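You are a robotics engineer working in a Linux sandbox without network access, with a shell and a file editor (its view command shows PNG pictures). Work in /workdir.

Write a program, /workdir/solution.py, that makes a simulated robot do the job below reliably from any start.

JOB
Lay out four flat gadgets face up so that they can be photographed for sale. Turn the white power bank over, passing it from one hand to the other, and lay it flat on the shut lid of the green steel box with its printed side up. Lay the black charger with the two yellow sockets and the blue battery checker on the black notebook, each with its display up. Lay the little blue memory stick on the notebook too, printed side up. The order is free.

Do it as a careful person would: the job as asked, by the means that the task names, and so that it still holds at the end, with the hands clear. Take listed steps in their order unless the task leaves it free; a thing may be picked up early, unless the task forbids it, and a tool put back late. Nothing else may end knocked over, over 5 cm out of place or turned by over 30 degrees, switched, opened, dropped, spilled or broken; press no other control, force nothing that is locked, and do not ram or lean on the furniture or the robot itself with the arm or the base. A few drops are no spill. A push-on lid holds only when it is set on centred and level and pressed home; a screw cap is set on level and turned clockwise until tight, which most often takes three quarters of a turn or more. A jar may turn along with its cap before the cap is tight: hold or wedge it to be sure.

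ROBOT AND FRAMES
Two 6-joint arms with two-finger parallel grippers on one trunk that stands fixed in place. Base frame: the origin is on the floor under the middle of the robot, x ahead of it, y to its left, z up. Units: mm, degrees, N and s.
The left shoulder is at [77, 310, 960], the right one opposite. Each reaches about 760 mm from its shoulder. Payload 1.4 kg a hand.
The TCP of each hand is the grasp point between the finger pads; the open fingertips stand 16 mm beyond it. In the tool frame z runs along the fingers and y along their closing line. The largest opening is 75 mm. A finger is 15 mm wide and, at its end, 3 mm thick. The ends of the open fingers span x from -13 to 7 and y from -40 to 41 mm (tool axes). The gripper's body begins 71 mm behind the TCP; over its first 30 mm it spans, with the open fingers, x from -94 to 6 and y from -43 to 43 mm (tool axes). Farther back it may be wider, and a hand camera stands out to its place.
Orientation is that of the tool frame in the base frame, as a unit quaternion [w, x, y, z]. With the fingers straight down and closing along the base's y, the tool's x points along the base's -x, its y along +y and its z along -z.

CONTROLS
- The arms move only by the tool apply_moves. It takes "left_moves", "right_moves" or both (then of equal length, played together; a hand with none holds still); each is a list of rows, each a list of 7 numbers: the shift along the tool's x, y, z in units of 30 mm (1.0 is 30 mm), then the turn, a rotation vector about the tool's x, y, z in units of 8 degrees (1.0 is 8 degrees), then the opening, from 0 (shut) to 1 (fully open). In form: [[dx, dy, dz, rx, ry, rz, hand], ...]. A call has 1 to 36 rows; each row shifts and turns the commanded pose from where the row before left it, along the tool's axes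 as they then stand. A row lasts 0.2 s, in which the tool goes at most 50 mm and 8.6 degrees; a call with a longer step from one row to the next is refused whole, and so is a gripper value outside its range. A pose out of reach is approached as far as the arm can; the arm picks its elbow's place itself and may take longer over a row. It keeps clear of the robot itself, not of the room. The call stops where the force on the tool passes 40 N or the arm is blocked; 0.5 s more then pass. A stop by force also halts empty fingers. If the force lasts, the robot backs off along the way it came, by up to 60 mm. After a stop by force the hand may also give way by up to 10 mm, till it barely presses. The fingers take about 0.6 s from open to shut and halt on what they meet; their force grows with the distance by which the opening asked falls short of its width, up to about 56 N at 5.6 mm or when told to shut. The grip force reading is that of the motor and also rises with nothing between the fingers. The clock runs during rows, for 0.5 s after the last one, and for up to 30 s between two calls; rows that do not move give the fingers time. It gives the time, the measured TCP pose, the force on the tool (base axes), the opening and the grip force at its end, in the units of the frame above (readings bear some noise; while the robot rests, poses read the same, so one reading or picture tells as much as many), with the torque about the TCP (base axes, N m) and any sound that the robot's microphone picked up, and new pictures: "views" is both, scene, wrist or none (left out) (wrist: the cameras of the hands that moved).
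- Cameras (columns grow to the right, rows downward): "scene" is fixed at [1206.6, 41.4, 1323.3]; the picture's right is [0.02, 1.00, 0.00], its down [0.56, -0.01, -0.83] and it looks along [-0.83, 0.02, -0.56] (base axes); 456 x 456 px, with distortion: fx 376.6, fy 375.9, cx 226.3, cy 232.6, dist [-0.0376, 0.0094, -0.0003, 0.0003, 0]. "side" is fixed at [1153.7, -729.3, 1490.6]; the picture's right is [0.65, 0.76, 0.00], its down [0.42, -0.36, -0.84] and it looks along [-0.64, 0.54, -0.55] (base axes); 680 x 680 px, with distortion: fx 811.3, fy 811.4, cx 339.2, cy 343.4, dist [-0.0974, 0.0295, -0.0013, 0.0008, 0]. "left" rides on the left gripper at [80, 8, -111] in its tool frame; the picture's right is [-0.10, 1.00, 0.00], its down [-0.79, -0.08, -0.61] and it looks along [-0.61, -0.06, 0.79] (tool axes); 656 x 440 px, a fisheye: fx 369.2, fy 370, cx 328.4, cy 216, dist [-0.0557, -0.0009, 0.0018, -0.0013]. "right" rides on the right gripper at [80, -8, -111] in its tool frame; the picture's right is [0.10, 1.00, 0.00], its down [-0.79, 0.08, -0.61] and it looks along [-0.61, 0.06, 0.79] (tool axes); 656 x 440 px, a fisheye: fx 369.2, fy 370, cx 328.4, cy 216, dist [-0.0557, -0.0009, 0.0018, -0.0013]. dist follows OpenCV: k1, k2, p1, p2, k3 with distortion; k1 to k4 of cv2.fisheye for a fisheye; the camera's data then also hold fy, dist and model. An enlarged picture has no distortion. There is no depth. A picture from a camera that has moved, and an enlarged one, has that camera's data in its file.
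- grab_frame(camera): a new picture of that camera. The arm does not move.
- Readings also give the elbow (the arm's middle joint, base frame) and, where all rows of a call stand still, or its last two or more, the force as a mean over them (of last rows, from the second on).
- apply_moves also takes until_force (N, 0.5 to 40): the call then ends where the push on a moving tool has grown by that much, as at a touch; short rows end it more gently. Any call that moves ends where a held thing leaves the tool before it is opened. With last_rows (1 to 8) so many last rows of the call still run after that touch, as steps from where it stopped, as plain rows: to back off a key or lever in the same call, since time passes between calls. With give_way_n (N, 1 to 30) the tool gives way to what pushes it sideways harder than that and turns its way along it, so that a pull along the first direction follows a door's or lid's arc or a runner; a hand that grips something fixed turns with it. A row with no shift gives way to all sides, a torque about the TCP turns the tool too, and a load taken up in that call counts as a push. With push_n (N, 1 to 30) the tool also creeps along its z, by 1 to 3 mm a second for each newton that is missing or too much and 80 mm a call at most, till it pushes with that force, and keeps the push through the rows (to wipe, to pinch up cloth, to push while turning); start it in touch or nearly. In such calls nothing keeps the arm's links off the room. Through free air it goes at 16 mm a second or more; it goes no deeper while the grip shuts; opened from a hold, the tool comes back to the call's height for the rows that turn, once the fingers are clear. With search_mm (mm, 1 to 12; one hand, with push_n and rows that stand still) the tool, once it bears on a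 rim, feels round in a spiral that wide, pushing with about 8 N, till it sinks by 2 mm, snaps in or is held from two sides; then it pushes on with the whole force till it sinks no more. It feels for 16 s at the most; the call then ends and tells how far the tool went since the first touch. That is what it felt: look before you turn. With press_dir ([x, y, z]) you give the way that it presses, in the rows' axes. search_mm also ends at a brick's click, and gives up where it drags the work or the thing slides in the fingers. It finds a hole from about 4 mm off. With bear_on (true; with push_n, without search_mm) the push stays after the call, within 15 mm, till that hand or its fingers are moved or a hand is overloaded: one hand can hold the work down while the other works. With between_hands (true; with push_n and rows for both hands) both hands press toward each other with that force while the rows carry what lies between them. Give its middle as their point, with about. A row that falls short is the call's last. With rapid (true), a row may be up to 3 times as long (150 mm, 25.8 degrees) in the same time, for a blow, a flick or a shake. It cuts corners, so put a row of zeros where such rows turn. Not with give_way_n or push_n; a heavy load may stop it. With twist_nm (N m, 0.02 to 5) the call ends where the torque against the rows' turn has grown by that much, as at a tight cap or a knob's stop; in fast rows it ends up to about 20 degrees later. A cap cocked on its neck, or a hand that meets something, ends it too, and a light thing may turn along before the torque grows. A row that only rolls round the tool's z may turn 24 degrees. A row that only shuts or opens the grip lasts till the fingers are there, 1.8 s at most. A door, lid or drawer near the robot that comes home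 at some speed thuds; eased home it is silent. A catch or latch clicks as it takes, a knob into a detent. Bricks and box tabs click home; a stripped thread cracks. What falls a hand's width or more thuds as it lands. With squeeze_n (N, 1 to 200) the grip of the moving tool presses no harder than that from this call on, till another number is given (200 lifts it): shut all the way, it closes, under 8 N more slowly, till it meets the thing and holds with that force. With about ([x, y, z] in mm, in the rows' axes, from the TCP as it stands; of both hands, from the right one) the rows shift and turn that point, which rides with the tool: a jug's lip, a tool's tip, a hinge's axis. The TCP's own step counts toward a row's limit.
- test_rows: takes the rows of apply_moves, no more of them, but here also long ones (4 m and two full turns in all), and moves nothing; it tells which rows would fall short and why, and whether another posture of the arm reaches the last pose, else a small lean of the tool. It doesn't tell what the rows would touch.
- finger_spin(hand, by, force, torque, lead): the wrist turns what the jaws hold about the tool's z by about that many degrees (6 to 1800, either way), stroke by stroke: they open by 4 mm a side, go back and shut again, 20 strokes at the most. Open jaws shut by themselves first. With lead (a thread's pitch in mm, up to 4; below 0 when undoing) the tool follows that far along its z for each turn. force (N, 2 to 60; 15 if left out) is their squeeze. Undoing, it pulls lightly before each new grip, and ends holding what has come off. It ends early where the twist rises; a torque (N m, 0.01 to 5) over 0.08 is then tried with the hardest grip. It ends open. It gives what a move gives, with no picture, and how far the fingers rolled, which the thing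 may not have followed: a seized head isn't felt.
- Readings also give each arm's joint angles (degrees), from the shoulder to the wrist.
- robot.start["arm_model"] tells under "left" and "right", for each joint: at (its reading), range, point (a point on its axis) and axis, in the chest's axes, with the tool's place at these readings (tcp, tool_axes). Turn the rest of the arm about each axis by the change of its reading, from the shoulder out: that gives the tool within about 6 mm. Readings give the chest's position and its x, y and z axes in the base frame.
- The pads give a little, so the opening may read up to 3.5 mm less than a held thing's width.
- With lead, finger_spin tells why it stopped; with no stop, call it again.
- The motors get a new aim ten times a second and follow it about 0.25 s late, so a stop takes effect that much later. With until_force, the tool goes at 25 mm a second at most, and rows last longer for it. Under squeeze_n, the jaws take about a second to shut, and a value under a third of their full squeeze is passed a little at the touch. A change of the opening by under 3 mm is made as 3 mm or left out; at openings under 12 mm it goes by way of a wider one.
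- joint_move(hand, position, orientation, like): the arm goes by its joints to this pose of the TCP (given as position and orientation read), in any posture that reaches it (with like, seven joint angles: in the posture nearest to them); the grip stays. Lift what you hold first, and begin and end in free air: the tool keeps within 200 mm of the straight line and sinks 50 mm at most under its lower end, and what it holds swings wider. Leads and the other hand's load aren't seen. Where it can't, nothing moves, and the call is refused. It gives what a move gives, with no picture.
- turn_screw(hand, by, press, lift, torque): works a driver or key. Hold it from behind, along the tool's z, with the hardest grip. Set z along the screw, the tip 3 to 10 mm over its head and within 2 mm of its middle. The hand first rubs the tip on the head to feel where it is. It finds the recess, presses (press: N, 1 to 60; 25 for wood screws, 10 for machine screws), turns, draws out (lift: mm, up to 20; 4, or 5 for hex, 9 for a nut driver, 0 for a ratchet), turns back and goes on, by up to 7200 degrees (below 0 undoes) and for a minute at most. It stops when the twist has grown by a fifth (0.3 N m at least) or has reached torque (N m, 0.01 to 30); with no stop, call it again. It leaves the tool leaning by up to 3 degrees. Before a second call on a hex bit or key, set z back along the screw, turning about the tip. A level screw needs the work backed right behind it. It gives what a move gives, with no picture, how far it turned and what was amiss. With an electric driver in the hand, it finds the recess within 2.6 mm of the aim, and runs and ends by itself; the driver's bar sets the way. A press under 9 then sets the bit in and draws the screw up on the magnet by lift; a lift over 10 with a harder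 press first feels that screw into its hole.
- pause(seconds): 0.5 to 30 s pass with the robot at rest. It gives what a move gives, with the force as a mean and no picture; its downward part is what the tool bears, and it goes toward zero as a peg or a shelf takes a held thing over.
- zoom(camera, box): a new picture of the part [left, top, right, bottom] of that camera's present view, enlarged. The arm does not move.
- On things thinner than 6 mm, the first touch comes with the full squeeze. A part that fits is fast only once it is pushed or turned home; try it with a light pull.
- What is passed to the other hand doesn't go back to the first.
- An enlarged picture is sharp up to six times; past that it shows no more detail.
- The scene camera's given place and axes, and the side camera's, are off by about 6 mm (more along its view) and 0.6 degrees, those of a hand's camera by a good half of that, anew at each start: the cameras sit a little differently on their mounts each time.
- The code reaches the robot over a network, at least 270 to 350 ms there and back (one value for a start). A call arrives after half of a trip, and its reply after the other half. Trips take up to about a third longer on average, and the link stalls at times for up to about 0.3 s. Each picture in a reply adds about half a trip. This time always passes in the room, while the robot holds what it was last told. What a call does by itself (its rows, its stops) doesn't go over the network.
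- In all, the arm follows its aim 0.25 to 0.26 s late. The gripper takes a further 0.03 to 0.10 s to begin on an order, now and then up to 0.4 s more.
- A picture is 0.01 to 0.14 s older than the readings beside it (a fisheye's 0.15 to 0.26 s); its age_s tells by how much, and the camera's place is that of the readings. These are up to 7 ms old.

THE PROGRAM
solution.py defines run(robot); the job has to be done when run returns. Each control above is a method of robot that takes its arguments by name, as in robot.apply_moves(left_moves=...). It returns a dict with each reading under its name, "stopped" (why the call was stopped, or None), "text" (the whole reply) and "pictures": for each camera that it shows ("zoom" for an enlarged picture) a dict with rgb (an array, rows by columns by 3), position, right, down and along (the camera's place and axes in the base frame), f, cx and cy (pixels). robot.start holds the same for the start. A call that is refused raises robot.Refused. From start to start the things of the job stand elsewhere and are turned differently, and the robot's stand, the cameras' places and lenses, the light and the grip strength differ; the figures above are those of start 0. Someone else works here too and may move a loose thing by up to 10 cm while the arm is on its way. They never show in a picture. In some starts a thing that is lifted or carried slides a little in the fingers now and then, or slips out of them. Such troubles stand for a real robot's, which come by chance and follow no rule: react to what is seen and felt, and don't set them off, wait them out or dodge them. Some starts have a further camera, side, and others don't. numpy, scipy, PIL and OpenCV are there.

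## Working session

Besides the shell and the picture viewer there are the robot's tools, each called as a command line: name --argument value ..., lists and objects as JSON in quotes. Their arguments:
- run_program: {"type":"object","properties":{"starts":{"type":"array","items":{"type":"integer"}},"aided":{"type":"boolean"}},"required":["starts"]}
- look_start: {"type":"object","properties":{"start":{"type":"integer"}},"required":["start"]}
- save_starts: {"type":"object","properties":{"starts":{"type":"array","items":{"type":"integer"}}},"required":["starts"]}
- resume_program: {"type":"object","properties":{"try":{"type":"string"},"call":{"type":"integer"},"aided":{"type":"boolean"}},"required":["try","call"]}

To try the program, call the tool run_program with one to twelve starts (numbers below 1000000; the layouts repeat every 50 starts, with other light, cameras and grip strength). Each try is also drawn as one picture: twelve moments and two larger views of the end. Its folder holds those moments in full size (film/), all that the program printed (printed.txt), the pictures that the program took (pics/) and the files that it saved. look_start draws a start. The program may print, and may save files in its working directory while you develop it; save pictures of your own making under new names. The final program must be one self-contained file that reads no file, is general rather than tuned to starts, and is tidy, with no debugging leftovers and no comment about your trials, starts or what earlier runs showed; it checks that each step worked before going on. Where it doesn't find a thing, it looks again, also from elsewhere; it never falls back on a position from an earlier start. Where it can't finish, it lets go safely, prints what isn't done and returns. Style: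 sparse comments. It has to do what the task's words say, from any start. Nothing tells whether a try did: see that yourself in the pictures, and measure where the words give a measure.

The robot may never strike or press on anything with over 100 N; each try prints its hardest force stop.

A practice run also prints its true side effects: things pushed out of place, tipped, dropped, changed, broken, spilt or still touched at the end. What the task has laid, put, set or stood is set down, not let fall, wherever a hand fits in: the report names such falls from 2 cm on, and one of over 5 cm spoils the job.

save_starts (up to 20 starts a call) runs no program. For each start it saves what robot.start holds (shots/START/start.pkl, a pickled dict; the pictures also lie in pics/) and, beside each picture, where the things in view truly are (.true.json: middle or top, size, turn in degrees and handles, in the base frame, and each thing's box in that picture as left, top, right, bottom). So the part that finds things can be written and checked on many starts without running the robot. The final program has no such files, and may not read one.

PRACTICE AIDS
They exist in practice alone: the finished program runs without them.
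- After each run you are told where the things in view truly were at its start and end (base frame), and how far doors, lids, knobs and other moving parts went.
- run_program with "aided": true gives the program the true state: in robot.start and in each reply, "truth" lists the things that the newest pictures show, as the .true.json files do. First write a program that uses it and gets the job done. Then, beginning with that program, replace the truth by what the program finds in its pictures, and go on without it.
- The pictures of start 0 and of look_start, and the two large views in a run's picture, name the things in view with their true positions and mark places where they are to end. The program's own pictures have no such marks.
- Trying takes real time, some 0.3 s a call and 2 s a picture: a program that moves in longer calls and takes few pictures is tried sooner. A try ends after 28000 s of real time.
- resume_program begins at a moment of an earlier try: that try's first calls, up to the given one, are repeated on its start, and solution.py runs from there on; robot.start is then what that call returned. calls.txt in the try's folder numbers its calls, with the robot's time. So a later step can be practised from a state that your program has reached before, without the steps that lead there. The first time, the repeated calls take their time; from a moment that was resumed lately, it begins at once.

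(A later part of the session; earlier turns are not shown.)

```bash
cd /workdir && wc -l src/*.py && cat src/a_geom.py src/b_camera.py
```

```text
  150 src/a_geom.py
  215 src/b_camera.py
  253 src/c_things.py
  295 src/d_world.py
  191 src/e_arm.py
  322 src/f_job.py
 1426 total
"""Lays three gadgets on the notebook and turns the power bank over onto the box lid."""
import itertools
from dataclasses import dataclass

import cv2
import numpy as np
from scipy.optimize import least_squares
from scipy.spatial.transform import Rotation

TABLE = 720.0
UP = np.array([0.0, 0.0, 1.0])
SIDE = {"left": 1, "right": -1}


# ---------------------------------------------------------------- geometry

def turn(vector):
    return Rotation.from_rotvec(np.asarray(vector, float), degrees=True).as_matrix()


def turn_vector(R):
    return Rotation.from_matrix(R).as_rotvec(degrees=True)


def about(axis, degrees):
    c, s = np.cos(np.radians(degrees)), np.sin(np.radians(degrees))
    i, j = (axis + 1) % 3, (axis + 2) % 3
    R = np.zeros(np.shape(degrees) + (3, 3))
    R[..., axis, axis] = 1
    R[..., i, i], R[..., i, j], R[..., j, i], R[..., j, j] = c, -s, s, c
    return R


def frame(R=np.eye(3), p=(0, 0, 0)):
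    R, p = np.asarray(R), np.asarray(p)
    T = np.zeros(np.broadcast_shapes(R.shape[:-2], p.shape[:-1]) + (4, 4))
    T[..., :3, :3], T[..., :3, 3], T[..., 3, 3] = R, p, 1
    return T


def stack(*parts):
    return np.stack(np.broadcast_arrays(*parts), -1).astype(float)


def flat(x, y, z, yaw):
    return frame(about(2, yaw), stack(x, y, z))


def yaw_of(T):
    return np.degrees(np.arctan2(T[..., 1, 0], T[..., 0, 0]))


def place(T, points):
    return points @ np.swapaxes(T[..., :3, :3], -1, -2) + T[..., None, :3, 3]


def shifted(T, by):
    return frame(T[..., :3, :3], T[..., :3, 3] + by)


def tool_frame(p, azimuth, tilt):
    """Fingers down, leaning out by tilt toward azimuth."""
    return frame(about(2, azimuth) @ about(1, 180 - np.asarray(tilt)), p)


def grid(*axes):
    return np.stack(np.meshgrid(*axes, indexing="ij"), -1).reshape(-1, len(axes)).astype(float)


def spread(half, step):
    n = int(half / step + 1e-6)
    return np.arange(-n, n + 1) * step


def distance(A, B):
    return np.linalg.norm(A[..., :3, 3] - B[..., :3, 3], axis=-1)


def inv(T):
    R = np.swapaxes(T[..., :3, :3], -1, -2)
    return frame(R, -(R @ T[..., :3, 3:])[..., 0])


# ---------------------------------------------------------------- arm model

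WRIST = np.array([44.0, 0.0, 166.3])
FLANGE = about(1, 90)
UPPER_ARM, FOREARM, FOREARM_BEND, PALM, SHOULDER = 264.0, 252.2, 13.76, 74.0, 20.0
JOINT_LOW = np.array([-140, -88, FOREARM_BEND, -88, -88, -118])
JOINT_HIGH = np.array([140, 118, 175, 88, 88, 118])


def arm_root(hand):
    return np.array([60.0, 300.0 * SIDE[hand], 960.0])


def joints_of(hand, T):
    R = T[..., :3, :3]
    w = T[..., :3, 3] - R @ WRIST - arm_root(hand)
    swing = np.degrees(np.arctan2(w[..., 1], w[..., 0]))
    M = about(2, -swing) @ R @ FLANGE.T
    pitch = np.arctan2(-M[..., 2, 0], M[..., 0, 0])
    out = np.hypot(w[..., 0], w[..., 1]) - SHOULDER - PALM * np.cos(pitch)
    rise = w[..., 2] + PALM * np.sin(pitch)
    cosine = (out ** 2 + rise ** 2 - UPPER_ARM ** 2 - FOREARM ** 2) / (2 * UPPER_ARM * FOREARM)
    bend = np.arccos(np.clip(cosine, -1, 1))
    lift = np.degrees(np.arctan2(out, rise) - np.arctan2(FOREARM * np.sin(bend), UPPER_ARM + FOREARM * np.cos(bend)))
    elbow = np.degrees(bend) + FOREARM_BEND
    return stack(swing, lift, elbow, np.degrees(pitch) + 90 - lift - elbow,
                 np.degrees(np.arcsin(np.clip(M[..., 1, 0], -1, 1))),
                 np.degrees(np.arctan2(-M[..., 1, 2], M[..., 1, 1])))


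def tool_of(hand, q):
    swing, lift, elbow, wrist, yaw, roll = np.moveaxis(q, -1, 0)
    angles = np.radians(stack(lift, lift + elbow - FOREARM_BEND, lift + elbow + wrist))
    lengths = np.array([UPPER_ARM, FOREARM, PALM])
    w = stack(SHOULDER + np.sin(angles) @ lengths, 0, np.cos(angles) @ lengths)
    R = about(2, swing) @ about(1, lift + elbow + wrist - 90) @ about(2, yaw) @ about(0, roll) @ FLANGE
    return frame(R, arm_root(hand) + (about(2, swing) @ w[..., None])[..., 0] + R @ WRIST)


def joint_room(hand, T):
    """Degrees left to the nearest joint limit; a stretched elbow counts as one."""
    q = joints_of(hand, T)
    return np.minimum((q - JOINT_LOW) * [1, 1, 0.4, 1, 1, 1] - [0, 0, 1, 0, 0, 0], JOINT_HIGH - q).min(-1)


def read_pose(reply, hand):
    w, x, y, z = reply[hand + "_orientation"]
    return frame(Rotation.from_quat([x, y, z, w]).as_matrix(), reply[hand + "_position"])


def rows_between(poses, grip):
    steps = inv(poses[:-1]) @ poses[1:]
    return np.c_[steps[:, :3, 3] / 30, turn_vector(steps[:, :3, :3]) / 8, np.full(len(steps), grip)].tolist()


def between(A, B, s):
    s = np.asarray(s)[:, None]
    return frame(A[:3, :3] @ turn(s * turn_vector(A[:3, :3].T @ B[:3, :3])), A[:3, 3] + s * (B[:3, 3] - A[:3, 3]))


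def twist(A, B):
    """Shift and turn, in base axes, that lead from A to B."""
    return np.concatenate([B[..., :3, 3] - A[..., :3, 3], turn_vector(B[..., :3, :3] @ inv(A)[..., :3, :3])], -1)


def twisted(T, by):
    return frame(turn(by[..., 3:]) @ T[..., :3, :3], T[..., :3, 3] + by[..., :3])


# ---------------------------------------------------------------- cameras

MAT_PITCH = 14.05
MAT_WAVES = np.array([k / MAT_PITCH * about(2, a)[:2, 0] for k, first in ((3, 0), (3 ** 0.5, 30))
                      for a in (first, first + 60, first + 120)])
WORK_LOW, WORK_HIGH = np.array([170.0, -560.0]), np.array([830.0, 420.0])

# Rim of a finger as its camera sees it, in tool axes; y counts outward from the pad.
FINGER_RIM = np.array([[13, 18.3, -58.2], [7, 7, -15], [6.7, 2, 12.9], [6.3, 0, 13.3], [-3.7, 0, 15.2],
                       [-24.7, 1.3, -1]])
FINGER_HULL = np.r_[FINGER_RIM, [[-47, 0, -31], [-94, 0, -65], [-94, 28, -65], [13, 28, -65]]]


def camera_of(picture):
    u, _, vt = np.linalg.svd(np.array([picture["right"], picture["down"], picture["along"]], float).T)
    return frame(u @ vt, picture["position"])


def camera_mount(hand):
    R = Rotation.from_matrix([[0.0971, -0.7871, -0.6092], [0.9953, 0.0768, 0.0594], [0, -0.6121, 0.7908]]).as_matrix()
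    if hand == "left":
        R = np.diag([1, -1, 1]) @ R @ np.diag([-1, 1, 1])
    return frame(R, [80, 8 * SIDE[hand], -111])


def project(picture, points):
    """Pixels of points given in camera axes, and whether the picture holds them."""
    x, y, z = np.moveaxis(points, -1, 0)
    r = np.hypot(x, y) + 1e-9
    k = picture.get("dist")
    if picture.get("model") == "fisheye":
        t = np.arctan2(r, z)
        t2 = t * t
        scale = t * (1 + t2 * (k[0] + t2 * (k[1] + t2 * (k[2] + t2 * k[3])))) / r
    else:
        scale = 1 / np.maximum(z, 1)
        if k is not None:
            r2 = (r * scale) ** 2
            scale = scale * (1 + r2 * (k[0] + r2 * k[1]))
    u, v = picture["cx"] + picture["f"] * x * scale, picture["cy"] + picture.get("fy", picture["f"]) * y * scale
    rows, columns = picture["rgb"].shape[:2]
    inside = (z > 0.2 * r) & (u > 1) & (u < columns - 2) & (v > 1) & (v < rows - 2)
    return np.stack([u, v], -1).astype(np.float32), inside


def sample(image, pixels, mode=cv2.INTER_LINEAR):
    pixels = np.asarray(pixels, np.float32)
    count = pixels.size // 2
    packed = np.zeros((-(-count // 1024) * 1024, 2), np.float32)
    packed[:count] = pixels.reshape(-1, 2)
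    values = cv2.remap(image, packed.reshape(-1, 1024, 2), None, mode)
    return values.reshape((-1,) + image.shape[2:])[:count].reshape(pixels.shape[:-1] + image.shape[2:])


def blur(image, sigma):
    return cv2.GaussianBlur(np.asarray(image, np.float32), (0, 0), sigma)


def ramp(value, low, high):
    return np.clip((value - low) / (high - low), 0, 1).astype(np.float32)


def disc(size):
    size = 2 * max(1, round(size / 2)) + 1
    return cv2.getStructuringElement(cv2.MORPH_ELLIPSE, (size, size))


def log_gray(picture):
    return np.log(picture["rgb"].mean(2, dtype=np.float32) + 10)


def zoom_boxes(picture):
    """Boxes that cover the work area at a little over a pixel a millimetre."""
    camera = camera_of(picture)
    x, y = grid(*[np.arange(a, b + 1, 20) for a, b in zip(WORK_LOW + 20, WORK_HIGH)]).T
    uv, inside = project(picture, place(inv(camera), stack(x, y, TABLE)))
    uv, limit = uv[inside], np.array(picture["rgb"].shape[1::-1])
    ray = np.r_[(WORK_LOW + WORK_HIGH) / 2, TABLE] - camera[:3, 3]
    size = int(min(limit.min(), limit[0] * 1.1 * picture["f"] * -ray[2] / (ray @ ray)))
    low, high = uv.min(0), uv.max(0)
    counts = np.ceil((high - low - 6) / (size - 6)).astype(int)
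    corners = np.clip(grid(*map(np.linspace, low, high - size, counts)), 0, limit - size).astype(int)
    return [[*c.tolist(), *(c + size).tolist()] for c in corners if ((uv > c) & (uv < c + size)).all(1).sum() > 10]


def stitch(tiles):
    f = np.mean([t["f"] for t in tiles])
    shape = np.array(tiles[0]["rgb"].shape[1::-1])
    low = np.min([-np.array([t["cx"], t["cy"]]) * f / t["f"] for t in tiles], 0)
    high = np.max([(shape - [t["cx"], t["cy"]]) * f / t["f"] for t in tiles], 0)
    size = tuple((high - low).astype(int).tolist())
    across, down = (np.minimum(np.arange(n), np.arange(n)[::-1]).astype(np.float32) for n in shape)
    fade, total, weight = np.minimum(down[:, None], across), 0, 0
    for t in tiles:
        k = f / t["f"]
        M = np.array([[k, 0, -t["cx"] * k - low[0]], [0, k, -t["cy"] * k - low[1]]])
        w = cv2.warpAffine(fade, M, size)
        rgb = cv2.warpAffine(t["rgb"], M, size, flags=cv2.INTER_CUBIC, borderMode=cv2.BORDER_REPLICATE)
        total, weight = total + rgb * w[..., None], weight + w
    rgb = (total / np.maximum(weight, 1e-3)[..., None]).astype(np.uint8)
    return dict(rgb=rgb, f=f, cx=-low[0], cy=-low[1], blind=(weight < 1).astype(np.uint8))


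def finger_points(points, width, side):
    return (points + [0, width / 2, 0]) * [1, side, 1]


def mask_hand(picture, mount, width, load=None):
    """Marks the fingers, and what they hold, as blind spots of a hand's picture."""
    blind = np.zeros(picture["rgb"].shape[:2], np.uint8)
    for hull in [finger_points(FINGER_HULL, width, side) for side in (-1, 1)] + ([] if load is None else [load]):
        dense = (hull[:, None, None] + (hull - hull[:, None])[:, :, None] * np.linspace(0, 1, 6)[:, None])
        uv, _ = project(picture, place(inv(mount), dense.reshape(-1, 3)))
        cv2.fillConvexPoly(blind, cv2.convexHull(uv.astype(np.int32)), 1)
    return dict(picture, blind=cv2.dilate(blind, disc(6)))


def fit_mount(hand, shots):
    """Where a hand's camera sits, from the outline of the fingers in (picture, opening) pairs."""
    mount = camera_mount(hand)
    pieces = [(a + (b - a) * (np.arange(n)[:, None] + 0.5) / n, (b - a) * 0.01)
              for a, b, n in zip(FINGER_RIM[:-1], FINGER_RIM[1:], (30, 30, 8, 12, 30))]
    rim = np.concatenate([np.stack([p, p + step], 1) for p, step in pieces])
    grays = [blur(log_gray(picture), 0.7) for picture, _ in shots]
    shift = np.zeros(3)
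    for step, depth, reach in ((1, 3, 9), (0.4, 0.6, 1.3), (0.15, 0.25, 0.4)):
        shifts = shift + grid(spread(reach, step), spread(reach, step), spread(4 * depth, depth))
        score = 0
        for (picture, width), gray in zip(shots, grays):
            for side in (-1, 1):
                points = place(inv(mount), finger_points(rim, width, side))
                uv, _ = project(picture, points - shifts[:, None, None])
                along = uv[..., 1, :] - uv[..., 0, :]
                out = along[..., ::-1] * [-side, side] / np.linalg.norm(along, axis=-1, keepdims=True)
                contrast = sample(gray, uv[..., 0, :] + out) - sample(gray, uv[..., 0, :] - out)
                score = score + np.clip(contrast, -0.25, 0.25).mean(-1)
        shift = shifts[score.argmax()]
    return mount @ frame(p=shift)


def on_plane(picture, camera, X, Y, z):
    uv, inside = project(picture, ((stack(X, Y, z) - camera[:3, 3]) @ camera[:3, :3]).astype(np.float32))
    if "blind" in picture:
        inside &= sample(picture["blind"], uv, cv2.INTER_NEAREST) == 0
    return uv, inside


def sharp_zone(picture, camera, least):
    """Coarse cells of the table that the picture shows with so many pixels a square millimetre."""
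    X, Y = np.meshgrid(np.arange(150, 950, 10.0), np.arange(-650, 650, 10.0), indexing="ij")
    uv, inside = on_plane(picture, camera, X, Y, TABLE)
    a, b = np.gradient(uv, 10.0, axis=(0, 1))
    inside &= np.abs(a[..., 0] * b[..., 1] - a[..., 1] * b[..., 0]) > least
    return stack(X[inside], Y[inside])


def mat_response(gray, seen, low):
    """Strength and phase of each wave of the mat's pattern, in cells of 4 mm, from a 1 mm top view."""
    def cells(image):
        return blur(cv2.resize(image, (image.shape[1] // 4, image.shape[0] // 4), interpolation=cv2.INTER_AREA), 1.6)

    detail = (gray - blur(gray, 3)) * seen
    energy = np.sqrt(cells(detail * detail)) + 0.02
    x, y = (low[i] + np.arange(gray.shape[i]) for i in (0, 1))
    waves = []
    for kx, ky in MAT_WAVES:
        carrier = np.outer(*(np.exp(-2j * np.pi * phase).astype(np.complex64) for phase in (kx * x, ky * y)))
        waves.append((cells(detail * carrier.real) + 1j * cells(detail * carrier.imag)) / energy)
    waves = np.array(waves)
    return waves, ramp(np.linalg.norm(waves, axis=0), 0.25, 0.4)


def level_camera(picture, camera):
    """True turn and height of a camera, from the regular pattern of the mat; None where that isn't clear."""
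    zone = sharp_zone(picture, camera, 0.35)
    if len(zone) < 40 or np.ptp(zone, axis=0).min() < 60:
        return None
    low, cells = zone.min(0), (np.ptp(zone, axis=0) // 4).astype(int)
    X, Y = np.meshgrid(*(low[i] + np.arange(4 * cells[i]) for i in (0, 1)), indexing="ij")
    gray, camera = log_gray(picture), camera.copy()
    if camera[2, 3] - TABLE < 150:
        gray = blur(gray, 0.8)
    for lag in (2, 2, 2, 5, 12, 25, None):
        uv, seen = on_plane(picture, camera, X, Y, TABLE)
        waves, weight = mat_response(cv2.remap(gray, uv, None, cv2.INTER_CUBIC, borderMode=cv2.BORDER_REPLICATE),
                                     seen, low)
        waves = waves * weight
        if lag is None:
            order = np.abs(waves[:3].sum((1, 2))) / (np.abs(waves[:3]).sum((1, 2)) + 1e-6)
            return camera if order.mean() > 0.85 and weight.sum() > 250 else None
        ray = stack(X[::4, ::4] + 1.5, Y[::4, ::4] + 1.5, TABLE) - camera[:3, 3]
        slope = ray[..., :2] / ray[..., 2:]
        moves = [np.cross(axis, ray) for axis in np.eye(3)] + [UP]
        phase = 2 * np.pi * np.einsum("kc,xycp->kxyp", MAT_WAVES,
                                      np.stack([m[..., :2] - slope * m[..., 2:] for m in moves], -1))
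        A, change = [], []
        for a, b in ((np.s_[:, :-lag:2, ::2], np.s_[:, lag::2, ::2]), (np.s_[:, ::2, :-lag:2], np.s_[:, ::2, lag::2])):
            product = waves[b] * waves[a].conj()
            strong = np.abs(product) > 0.005
            A.append((phase[b] - phase[a])[strong])
            change.append(product[strong])
        A, change = np.concatenate(A), np.concatenate(change)
        if len(change) >= 100:
            x = robust_solve(A, np.angle(change), np.abs(change), 0.2, np.diag([1, 1, 1, 1e-5]))
            camera = frame(turn(np.degrees(x[:3])) @ camera[:3, :3], camera[:3, 3] + x[3] * UP)


def robust_solve(A, b, weight, scale, prior, pull=0):
    w = weight
    for _ in range(5):
        x = np.linalg.solve((A.T * w) @ A + prior, (A.T * w) @ b + pull)
        w = weight / (1 + ((b - A @ x) / scale) ** 2)
    return x
```

```bash
cd /workdir && cat src/c_things.py
```

```text
# ---------------------------------------------------------------- finding things

@dataclass(frozen=True, eq=False)
class Kind:
    name: str
    size: tuple         # of the body: length, width, height
    corner: float       # radius of the upright edges
    bevel: float        # radius of the level edges
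    tone: str           # the colour by which it stands out
    marks: tuple = ()   # light patches on its face: x from, x to, y from, y to


CHARGER = Kind("charger", (102, 58, 33), 7, 3, "dark",
               ((-30, 25, -18, 22), (34.5, 44.5, 6, 22), (-42, -37, -10, 16), (33.5, 45.5, -23, -19.5),
                (33.5, 45.5, -1.5, 2), (-29, 25, -23.3, -20.3)))
CHECKER = Kind("checker", (84, 50, 18), 5, 2, "blue", ((-33.5, 33.5, -9.5, 17), (-27, 27, -20.7, -16.5)))
STICK = Kind("memory stick", (46, 18, 9), 3, 2, "blue", ((-14, 5, -2.5, 2.5),))
BANK = Kind("power bank", (140, 68, 16), 8, 3, "white")
NOTEBOOK = Kind("notebook", (210, 148, 13), 4, 0, "plain", ((41, 52, -30, 26),))
BOX = Kind("box", (234, 158, 73), 8, 1, "green")
GADGETS = (CHARGER, CHECKER, STICK)
LEAST_FIT = {CHARGER: 0.72, CHECKER: 0.72, STICK: 0.6, BANK: 0.66, NOTEBOOK: 0.68, BOX: 0.66}
# The line of print: its box, the step to the bare face beside it, and whether it is lighter (1) or darker (-1).
PRINTS = {BANK: ((-39.7, -37.7, -15, 15), (4.5, 0), -1), STICK: ((-13, 4, -1.5, 1.5), (0, 4.5), 1)}
PROUD = {CHARGER: (1, 1, 3, 3), CHECKER: (0, 0, 2, 0), STICK: (0, 12, 0, 0), NOTEBOOK: (0, 0, 0, 7)}


def bounds_of(kind):
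    """Low and high corner of a thing in its own axes, with plug, sockets or spiral."""
    back, front, right, left = PROUD.get(kind, (0, 0, 0, 0))
    half = np.array(kind.size) / 2
    return -half - [back, right, 0], half + [front, left, 0]


def corners_of(kind, T, margin=0.0):
    low, high = bounds_of(kind)
    return place(T, grid(*zip(low - margin, high + margin)))


class View:
    """A picture redrawn on a level plane as seen from above, with a map for each tone."""

    def __init__(self, picture, camera, low, high, cell, height=TABLE, neutral=None):
        self.eye, self.low, self.cell, self.height = camera[:3, 3], np.asarray(low, float), cell, height
        X, Y = np.meshgrid(*(np.arange(a, b, cell) for a, b in zip(low, high)), indexing="ij")
        uv, seen = on_plane(picture, camera, X, Y, height)
        self.seen = seen.astype(np.float32)
        self.rgb = cv2.remap(picture["rgb"], uv, None, cv2.INTER_CUBIC, borderMode=cv2.BORDER_REPLICATE)
        log = np.log(self.rgb.astype(np.float32) + 10)
        self.gray = log.mean(2)
        light = cv2.morphologyEx(blur(self.gray, 0.4 / cell), cv2.MORPH_CLOSE, disc(4 / cell))
        lines = cv2.morphologyEx(light - blur(self.gray, 0.4 / cell), cv2.MORPH_CLOSE, disc(6 / cell))
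        lines = cv2.morphologyEx(lines, cv2.MORPH_OPEN, disc(5 / cell))
        if neutral is None:
            neutral = np.median(log[seen & (lines >= np.percentile(lines[seen], 70))], 0) if seen.any() else np.zeros(3)
        self.neutral = neutral
        red, green, blue = np.moveaxis(blur(log, 0.6 / cell) - neutral, 2, 0)
        rough = max(0.08, np.percentile(lines[seen], 75)) if seen.any() else 1
        smooth = 1 - ramp(lines / rough, 0.2, 0.5)
        shade = light - neutral.mean()
        hue = dict(blue=ramp(blue - red, 0.35, 0.7), green=ramp(green - blue, 0.12, 0.3))
        plain = smooth * (1 - np.maximum(hue["blue"], hue["green"]))
        self.tones = dict(hue, white=plain * ramp(shade, 0.05, 0.35),
                          dark=np.maximum(plain * ramp(-shade, -0.5, -0.1), ramp(-shade, 0.2, 0.7) * (1 - hue["blue"])),
                          plain=plain * (1 - 0.5 * ramp(shade, -0.1, 0.3)))
        if cell == 1:
            mat = mat_response(self.gray, self.seen, self.low)[1]
            self.tones["mat"] = cv2.resize(mat, self.gray.shape[::-1])
        self.edges = dict(blue=(blue - red).astype(np.float32), green=2 * (green - blue).astype(np.float32),
                          white=self.gray, dark=-light, plain=0.5 * smooth - 0.5 * light)

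    def pixels(self, points):
        ray = points - self.eye
        spot = self.eye[:2] + ray[..., :2] * ((self.height - self.eye[2]) / np.minimum(ray[..., 2:], -1))
        return ((spot - self.low) / self.cell)[..., ::-1]

    def shadow(self, solids):
        mask = np.zeros(self.seen.shape, np.uint8)
        for points in solids:
            cv2.fillConvexPoly(mask, cv2.convexHull(np.clip(self.pixels(points), -2e4, 2e4).astype(np.int32)), 1)
        return mask


def outline(kind, T, eye, spacing):
    """Points on the straight runs of a body's silhouette, and their outward directions."""
    half = np.array(kind.size) / 2
    points, normals = [], []
    for axis, side in itertools.product((0, 1), (-1, 1)):
        n = max(2, round((kind.size[1 - axis] - 2 * kind.corner) / spacing))
        along = ((np.arange(n) + 0.5) / n * 2 - 1) * (half[1 - axis] - kind.corner)
        normal = side * np.eye(3)[axis]
        points.append(along[:, None] * np.eye(3)[1 - axis] + normal * (half[axis] - kind.bevel))
        normals.append(np.tile(normal, (n, 1)))
    points, normals = np.concatenate(points), np.concatenate(normals)
    ray = place(inv(T), eye[None]) - points
    out, up = (ray * normals).sum(-1, keepdims=True), ray[..., 2:]
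    graze = (normals * up - UP * out) / np.hypot(out, up)
    level = 1 if kind is NOTEBOOK else np.sign(graze[..., 2:])
    points = points + kind.bevel * graze + UP * level * (half[2] - kind.bevel)
    return place(T, points), normals @ np.swapaxes(T[..., :3, :3], -1, -2)


def marked(kind, x, y):
    return sum((ramp(np.minimum(x - x0, x1 - x), -1, 1) * ramp(np.minimum(y - y0, y1 - y), -1, 1)
                for x0, x1, y0, y1 in kind.marks), 0 * x)


def mean_at(view, seen, image, points, doubt=0.0):
    pixels = view.pixels(points)
    weight = sample(seen, pixels)
    return ((sample(image, pixels) * weight).mean(-1) + 0.15 * doubt) / (weight.mean(-1) + 0.15)


def fill(view, seen, kind, T):
    x, y = grid(*(np.linspace(-1, 1, n) * (s / 2 - kind.bevel - 1.5) for s, n in zip(kind.size, (9, 5)))).T
    face = stack(x, y, kind.size[2] / 2)[marked(kind, x, y) < 0.5]
    return mean_at(view, seen, view.tones[kind.tone], place(T, face))


def match(view, seen, kind, T):
    """How well the tone fills the body and ends at its outline, from 0 to 1, for many poses."""
    tone, gap = view.tones[kind.tone], 1.5 + kind.size[1] / 40
    rim, out = outline(kind, T, view.eye, kind.size[1] / 5)
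    inner = mean_at(view, seen, tone, np.concatenate([rim - gap * out, rim - 1.6 * gap * out], -2))
    outer = mean_at(view, seen, tone, np.concatenate([rim + gap * out, rim + 2.5 * gap * out], -2), 0.3)
    return (0.65 * inner + 0.35 * fill(view, seen, kind, T) - outer + 0.04) / 0.87


def face_match(view, seen, kind, T, gap=1.0):
    """How much of the rims of its markings the top face shows, from 0 to 1, for many poses."""
    points, normals = [], []
    for x0, x1, y0, y1 in kind.marks:
        ring = np.array([[x0, y0, 0], [x1, y0, 0], [x1, y1, 0], [x0, y1, 0], [x0, y0, 0]])
        for a, b in zip(ring, ring[1:]):
            length = np.linalg.norm(b - a)
            n = max(1, round(length / 3.5))
            points.append(a + (b - a) * (np.arange(n)[:, None] + 0.5) / n + UP * kind.size[2] / 2)
            normals.append(np.tile(np.cross(b - a, UP) / length, (n, 1)))
    points, normals = np.concatenate(points), np.concatenate(normals)
    inner, outer = (view.pixels(place(T, points + side * gap * normals)) for side in (-1, 1))
    gray, weight = blur(view.gray, 0.6 * gap / view.cell), sample(seen, inner)
    contrast = sample(gray, inner) - sample(gray, outer)
    contrast = contrast / (np.abs(contrast) + 0.08)
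    return 1.3 * (contrast * weight).sum(-1) / np.maximum(weight.sum(-1), 0.6 * len(points))


def print_strength(view, kind, T):
    """How strongly a line of print stands out from the top face, toward either end."""
    (x0, x1, y0, y1), (dx, dy), sign = PRINTS[kind]
    x, y = grid(np.linspace(x0, x1, 13), np.linspace(y0, y1, 13)).T
    poses = T @ flat(0, 0, 0, np.array([0, 180]))[:, None] @ frame(p=spread(1.5, 0.125)[:, None] * [dx, dy, 0])
    line, *flanks = (sign * sample(view.gray, view.pixels(place(poses, stack(x + k * dx, y + k * dy, kind.size[2] / 2))))
                     .mean(-1) for k in (0, -1, 1))
    return float((line - np.maximum(*flanks)).max())


def snap(view, seen, kind, T, sigma=(8, 8, 0, 0, 0, 6), reaches=(4, 2.5, 1.5, 1.5)):
    """Draws a pose onto the edges in the view; sigma (mm, degrees) is its freedom in its own axes."""
    run = np.linspace(-0.5, 0.5, 13) * min(16, kind.size[1] / 2)
    start, free = T, np.array(sigma) > 0
    prior = np.diag(1 / np.array(sigma, float)[free] ** 2)
    for reach in reaches:
        rim, out = outline(kind, T, view.eye, np.ptp(run))
        offsets = spread(reach + 1, 0.25)
        strips = rim[:, None, None] + offsets[:, None, None] * out[:, None, None] + \
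            run[:, None] * np.cross(T[:3, 2], out)[:, None, None]
        pixels = view.pixels(strips)
        shown = sample(seen, pixels).min(1)
        profile = (sample(view.edges[kind.tone], pixels) * shown[:, None]).sum(2) / (shown.sum(1)[:, None] + 1e-6)
        fall = np.maximum(profile[:, :-8] - profile[:, 8:], 0)
        offsets = offsets[4:-4]
        peak = (fall * (1 - 0.3 * (offsets / reach) ** 2)).argmax(1)
        top = fall[np.arange(len(peak)), peak]
        near = np.maximum(fall - 0.7 * top[:, None], 0) * (np.abs(offsets - offsets[peak, None]) < 1.3)
        error = near @ offsets / (near.sum(1) + 1e-9)
        weight = ramp(top, 0.04, 0.25) * shown.mean(1)
        # An edge is seen to move only across the plane that it spans with the eye.
        across = np.cross(np.cross(T[:3, 2], out), rim - view.eye)
        across = across / (across * out).sum(1, keepdims=True) @ T[:3, :3]
        A = np.c_[across, np.radians(np.cross(place(inv(T), rim), across))][:, free]
        back = inv(T) @ start
        step = np.zeros(6)
        step[free] = robust_solve(A, error, weight / 0.6 ** 2, 0.4 * reach, prior,
                                  prior @ np.r_[back[:3, 3], turn_vector(back[:3, :3])][free])
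        T = T @ frame(turn(step[3:]), step[:3])
    support = (weight * (np.abs(error - A @ step[free]) < 1)).sum()
    return T, support / max(shown.mean(1).sum(), 0.4 * len(rim))


def around(T, reach, step, swing, swing_step):
    x, y, yaw = grid(spread(reach, step), spread(reach, step), spread(swing, swing_step)).T
    return T @ flat(x, y, 0, yaw)


def best_of(poses, score):
    scores = np.concatenate([score(part) for part in np.array_split(poses, len(poses) // 2000 + 1)])
    return poses[scores.argmax()], float(scores.max())


def settle(view, seen, kind, T, reach, swing):
    """The best pose near T, and how well it fits."""
    if kind in (CHARGER, CHECKER):
        for step, swing_step, gap in ((1.5, 3, 1.5), (0.5, 1, 1), (0.25, 0.4, 1)):
            T, score = best_of(around(T, reach, step, swing, swing_step), lambda P: face_match(view, seen, kind, P, gap))
            reach, swing = 1.1 * step, 1.1 * swing_step
        return T, score * min(1.0, 0.4 + float(fill(view, seen, kind, T)))
    step, swing_step = 1 + kind.size[1] / 30, 450 / (kind.size[0] + 40)
    for _ in range(2):
        T, _ = best_of(around(T, reach, step, swing, swing_step), lambda P: match(view, seen, kind, P))
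        reach, step, swing, swing_step = step, step / 2, swing_step, swing_step / 3
    T, _ = snap(view, seen, kind, T)
    if kind.marks:
        T, _ = best_of(T @ flat(0, 0, 0, np.array([0, 180])), lambda P: face_match(view, seen, kind, P, 1.5))
    return T, float(match(view, seen, kind, T))


def tone_seeds(view, seen, kind, z):
    x, y = grid(*(np.arange(a, b, max(4, kind.size[1] / 7)) for a, b in zip(WORK_LOW, WORK_HIGH))).T
    size = int(kind.size[1] / view.cell)
    filled = sample(cv2.blur(view.tones[kind.tone] * seen, (size, size)), view.pixels(stack(x, y, z)))
    keep = np.argsort(-filled)[:max(1, min(1500, np.count_nonzero(filled > 0.3)))]
    poses = flat(x[keep, None], y[keep, None], z, np.arange(0, 180, 12.0)).reshape(-1, 4, 4)
    return poses, np.concatenate([match(view, seen, kind, P) for P in np.array_split(poses, len(poses) // 2000 + 1)])


def face_seeds(view, seen, kind, z):
    X, Y = np.meshgrid(*(np.arange(a, b, 2.0) for a, b in zip(WORK_LOW, WORK_HIGH)), indexing="ij")
    pixels = view.pixels(stack(X, Y, z + kind.size[2] / 2))
    slopes = np.gradient(sample(blur(view.gray, 1.5 / view.cell), pixels))
    weight = sample(seen, pixels) / (np.hypot(*slopes) + 0.04)
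    best, yaws = np.zeros(X.shape, np.float32), np.zeros(X.shape)
    U, V = np.meshgrid(spread(54, 2), spread(54, 2), indexing="ij")
    for yaw in range(0, 360, 6):
        kernels = np.gradient(marked(kind, *np.moveaxis(stack(U, V) @ about(2, yaw)[:2, :2], 2, 0)))
        score = sum(cv2.filter2D(s * weight, -1, k) for s, k in zip(slopes, kernels)) / np.hypot(*kernels).sum()
        yaws[score > best] = yaw
        best = np.maximum(best, score)
    peaks = best >= cv2.dilate(best, disc(4))
    return flat(X[peaks], Y[peaks], z, yaws[peaks]), best[peaks]


def candidates(view, seen, kind, base=TABLE, count=4):
    """The best few poses of a thing anywhere in the view, each with its fit."""
    by_face = kind in (CHARGER, CHECKER)
    poses, scores = (face_seeds if by_face else tone_seeds)(view, seen, kind, base + kind.size[2] / 2)
    found = []
    while len(found) < count and scores.max() > 0.15:
        seed = poses[scores.argmax()]
        found.append(settle(view, seen, kind, seed, *((3, 6) if by_face else (max(4, kind.size[1] / 7), 12))))
        scores[distance(poses, seed) < kind.size[1] / 2] = 0
    return sorted(found, key=lambda fit: -fit[1])
```

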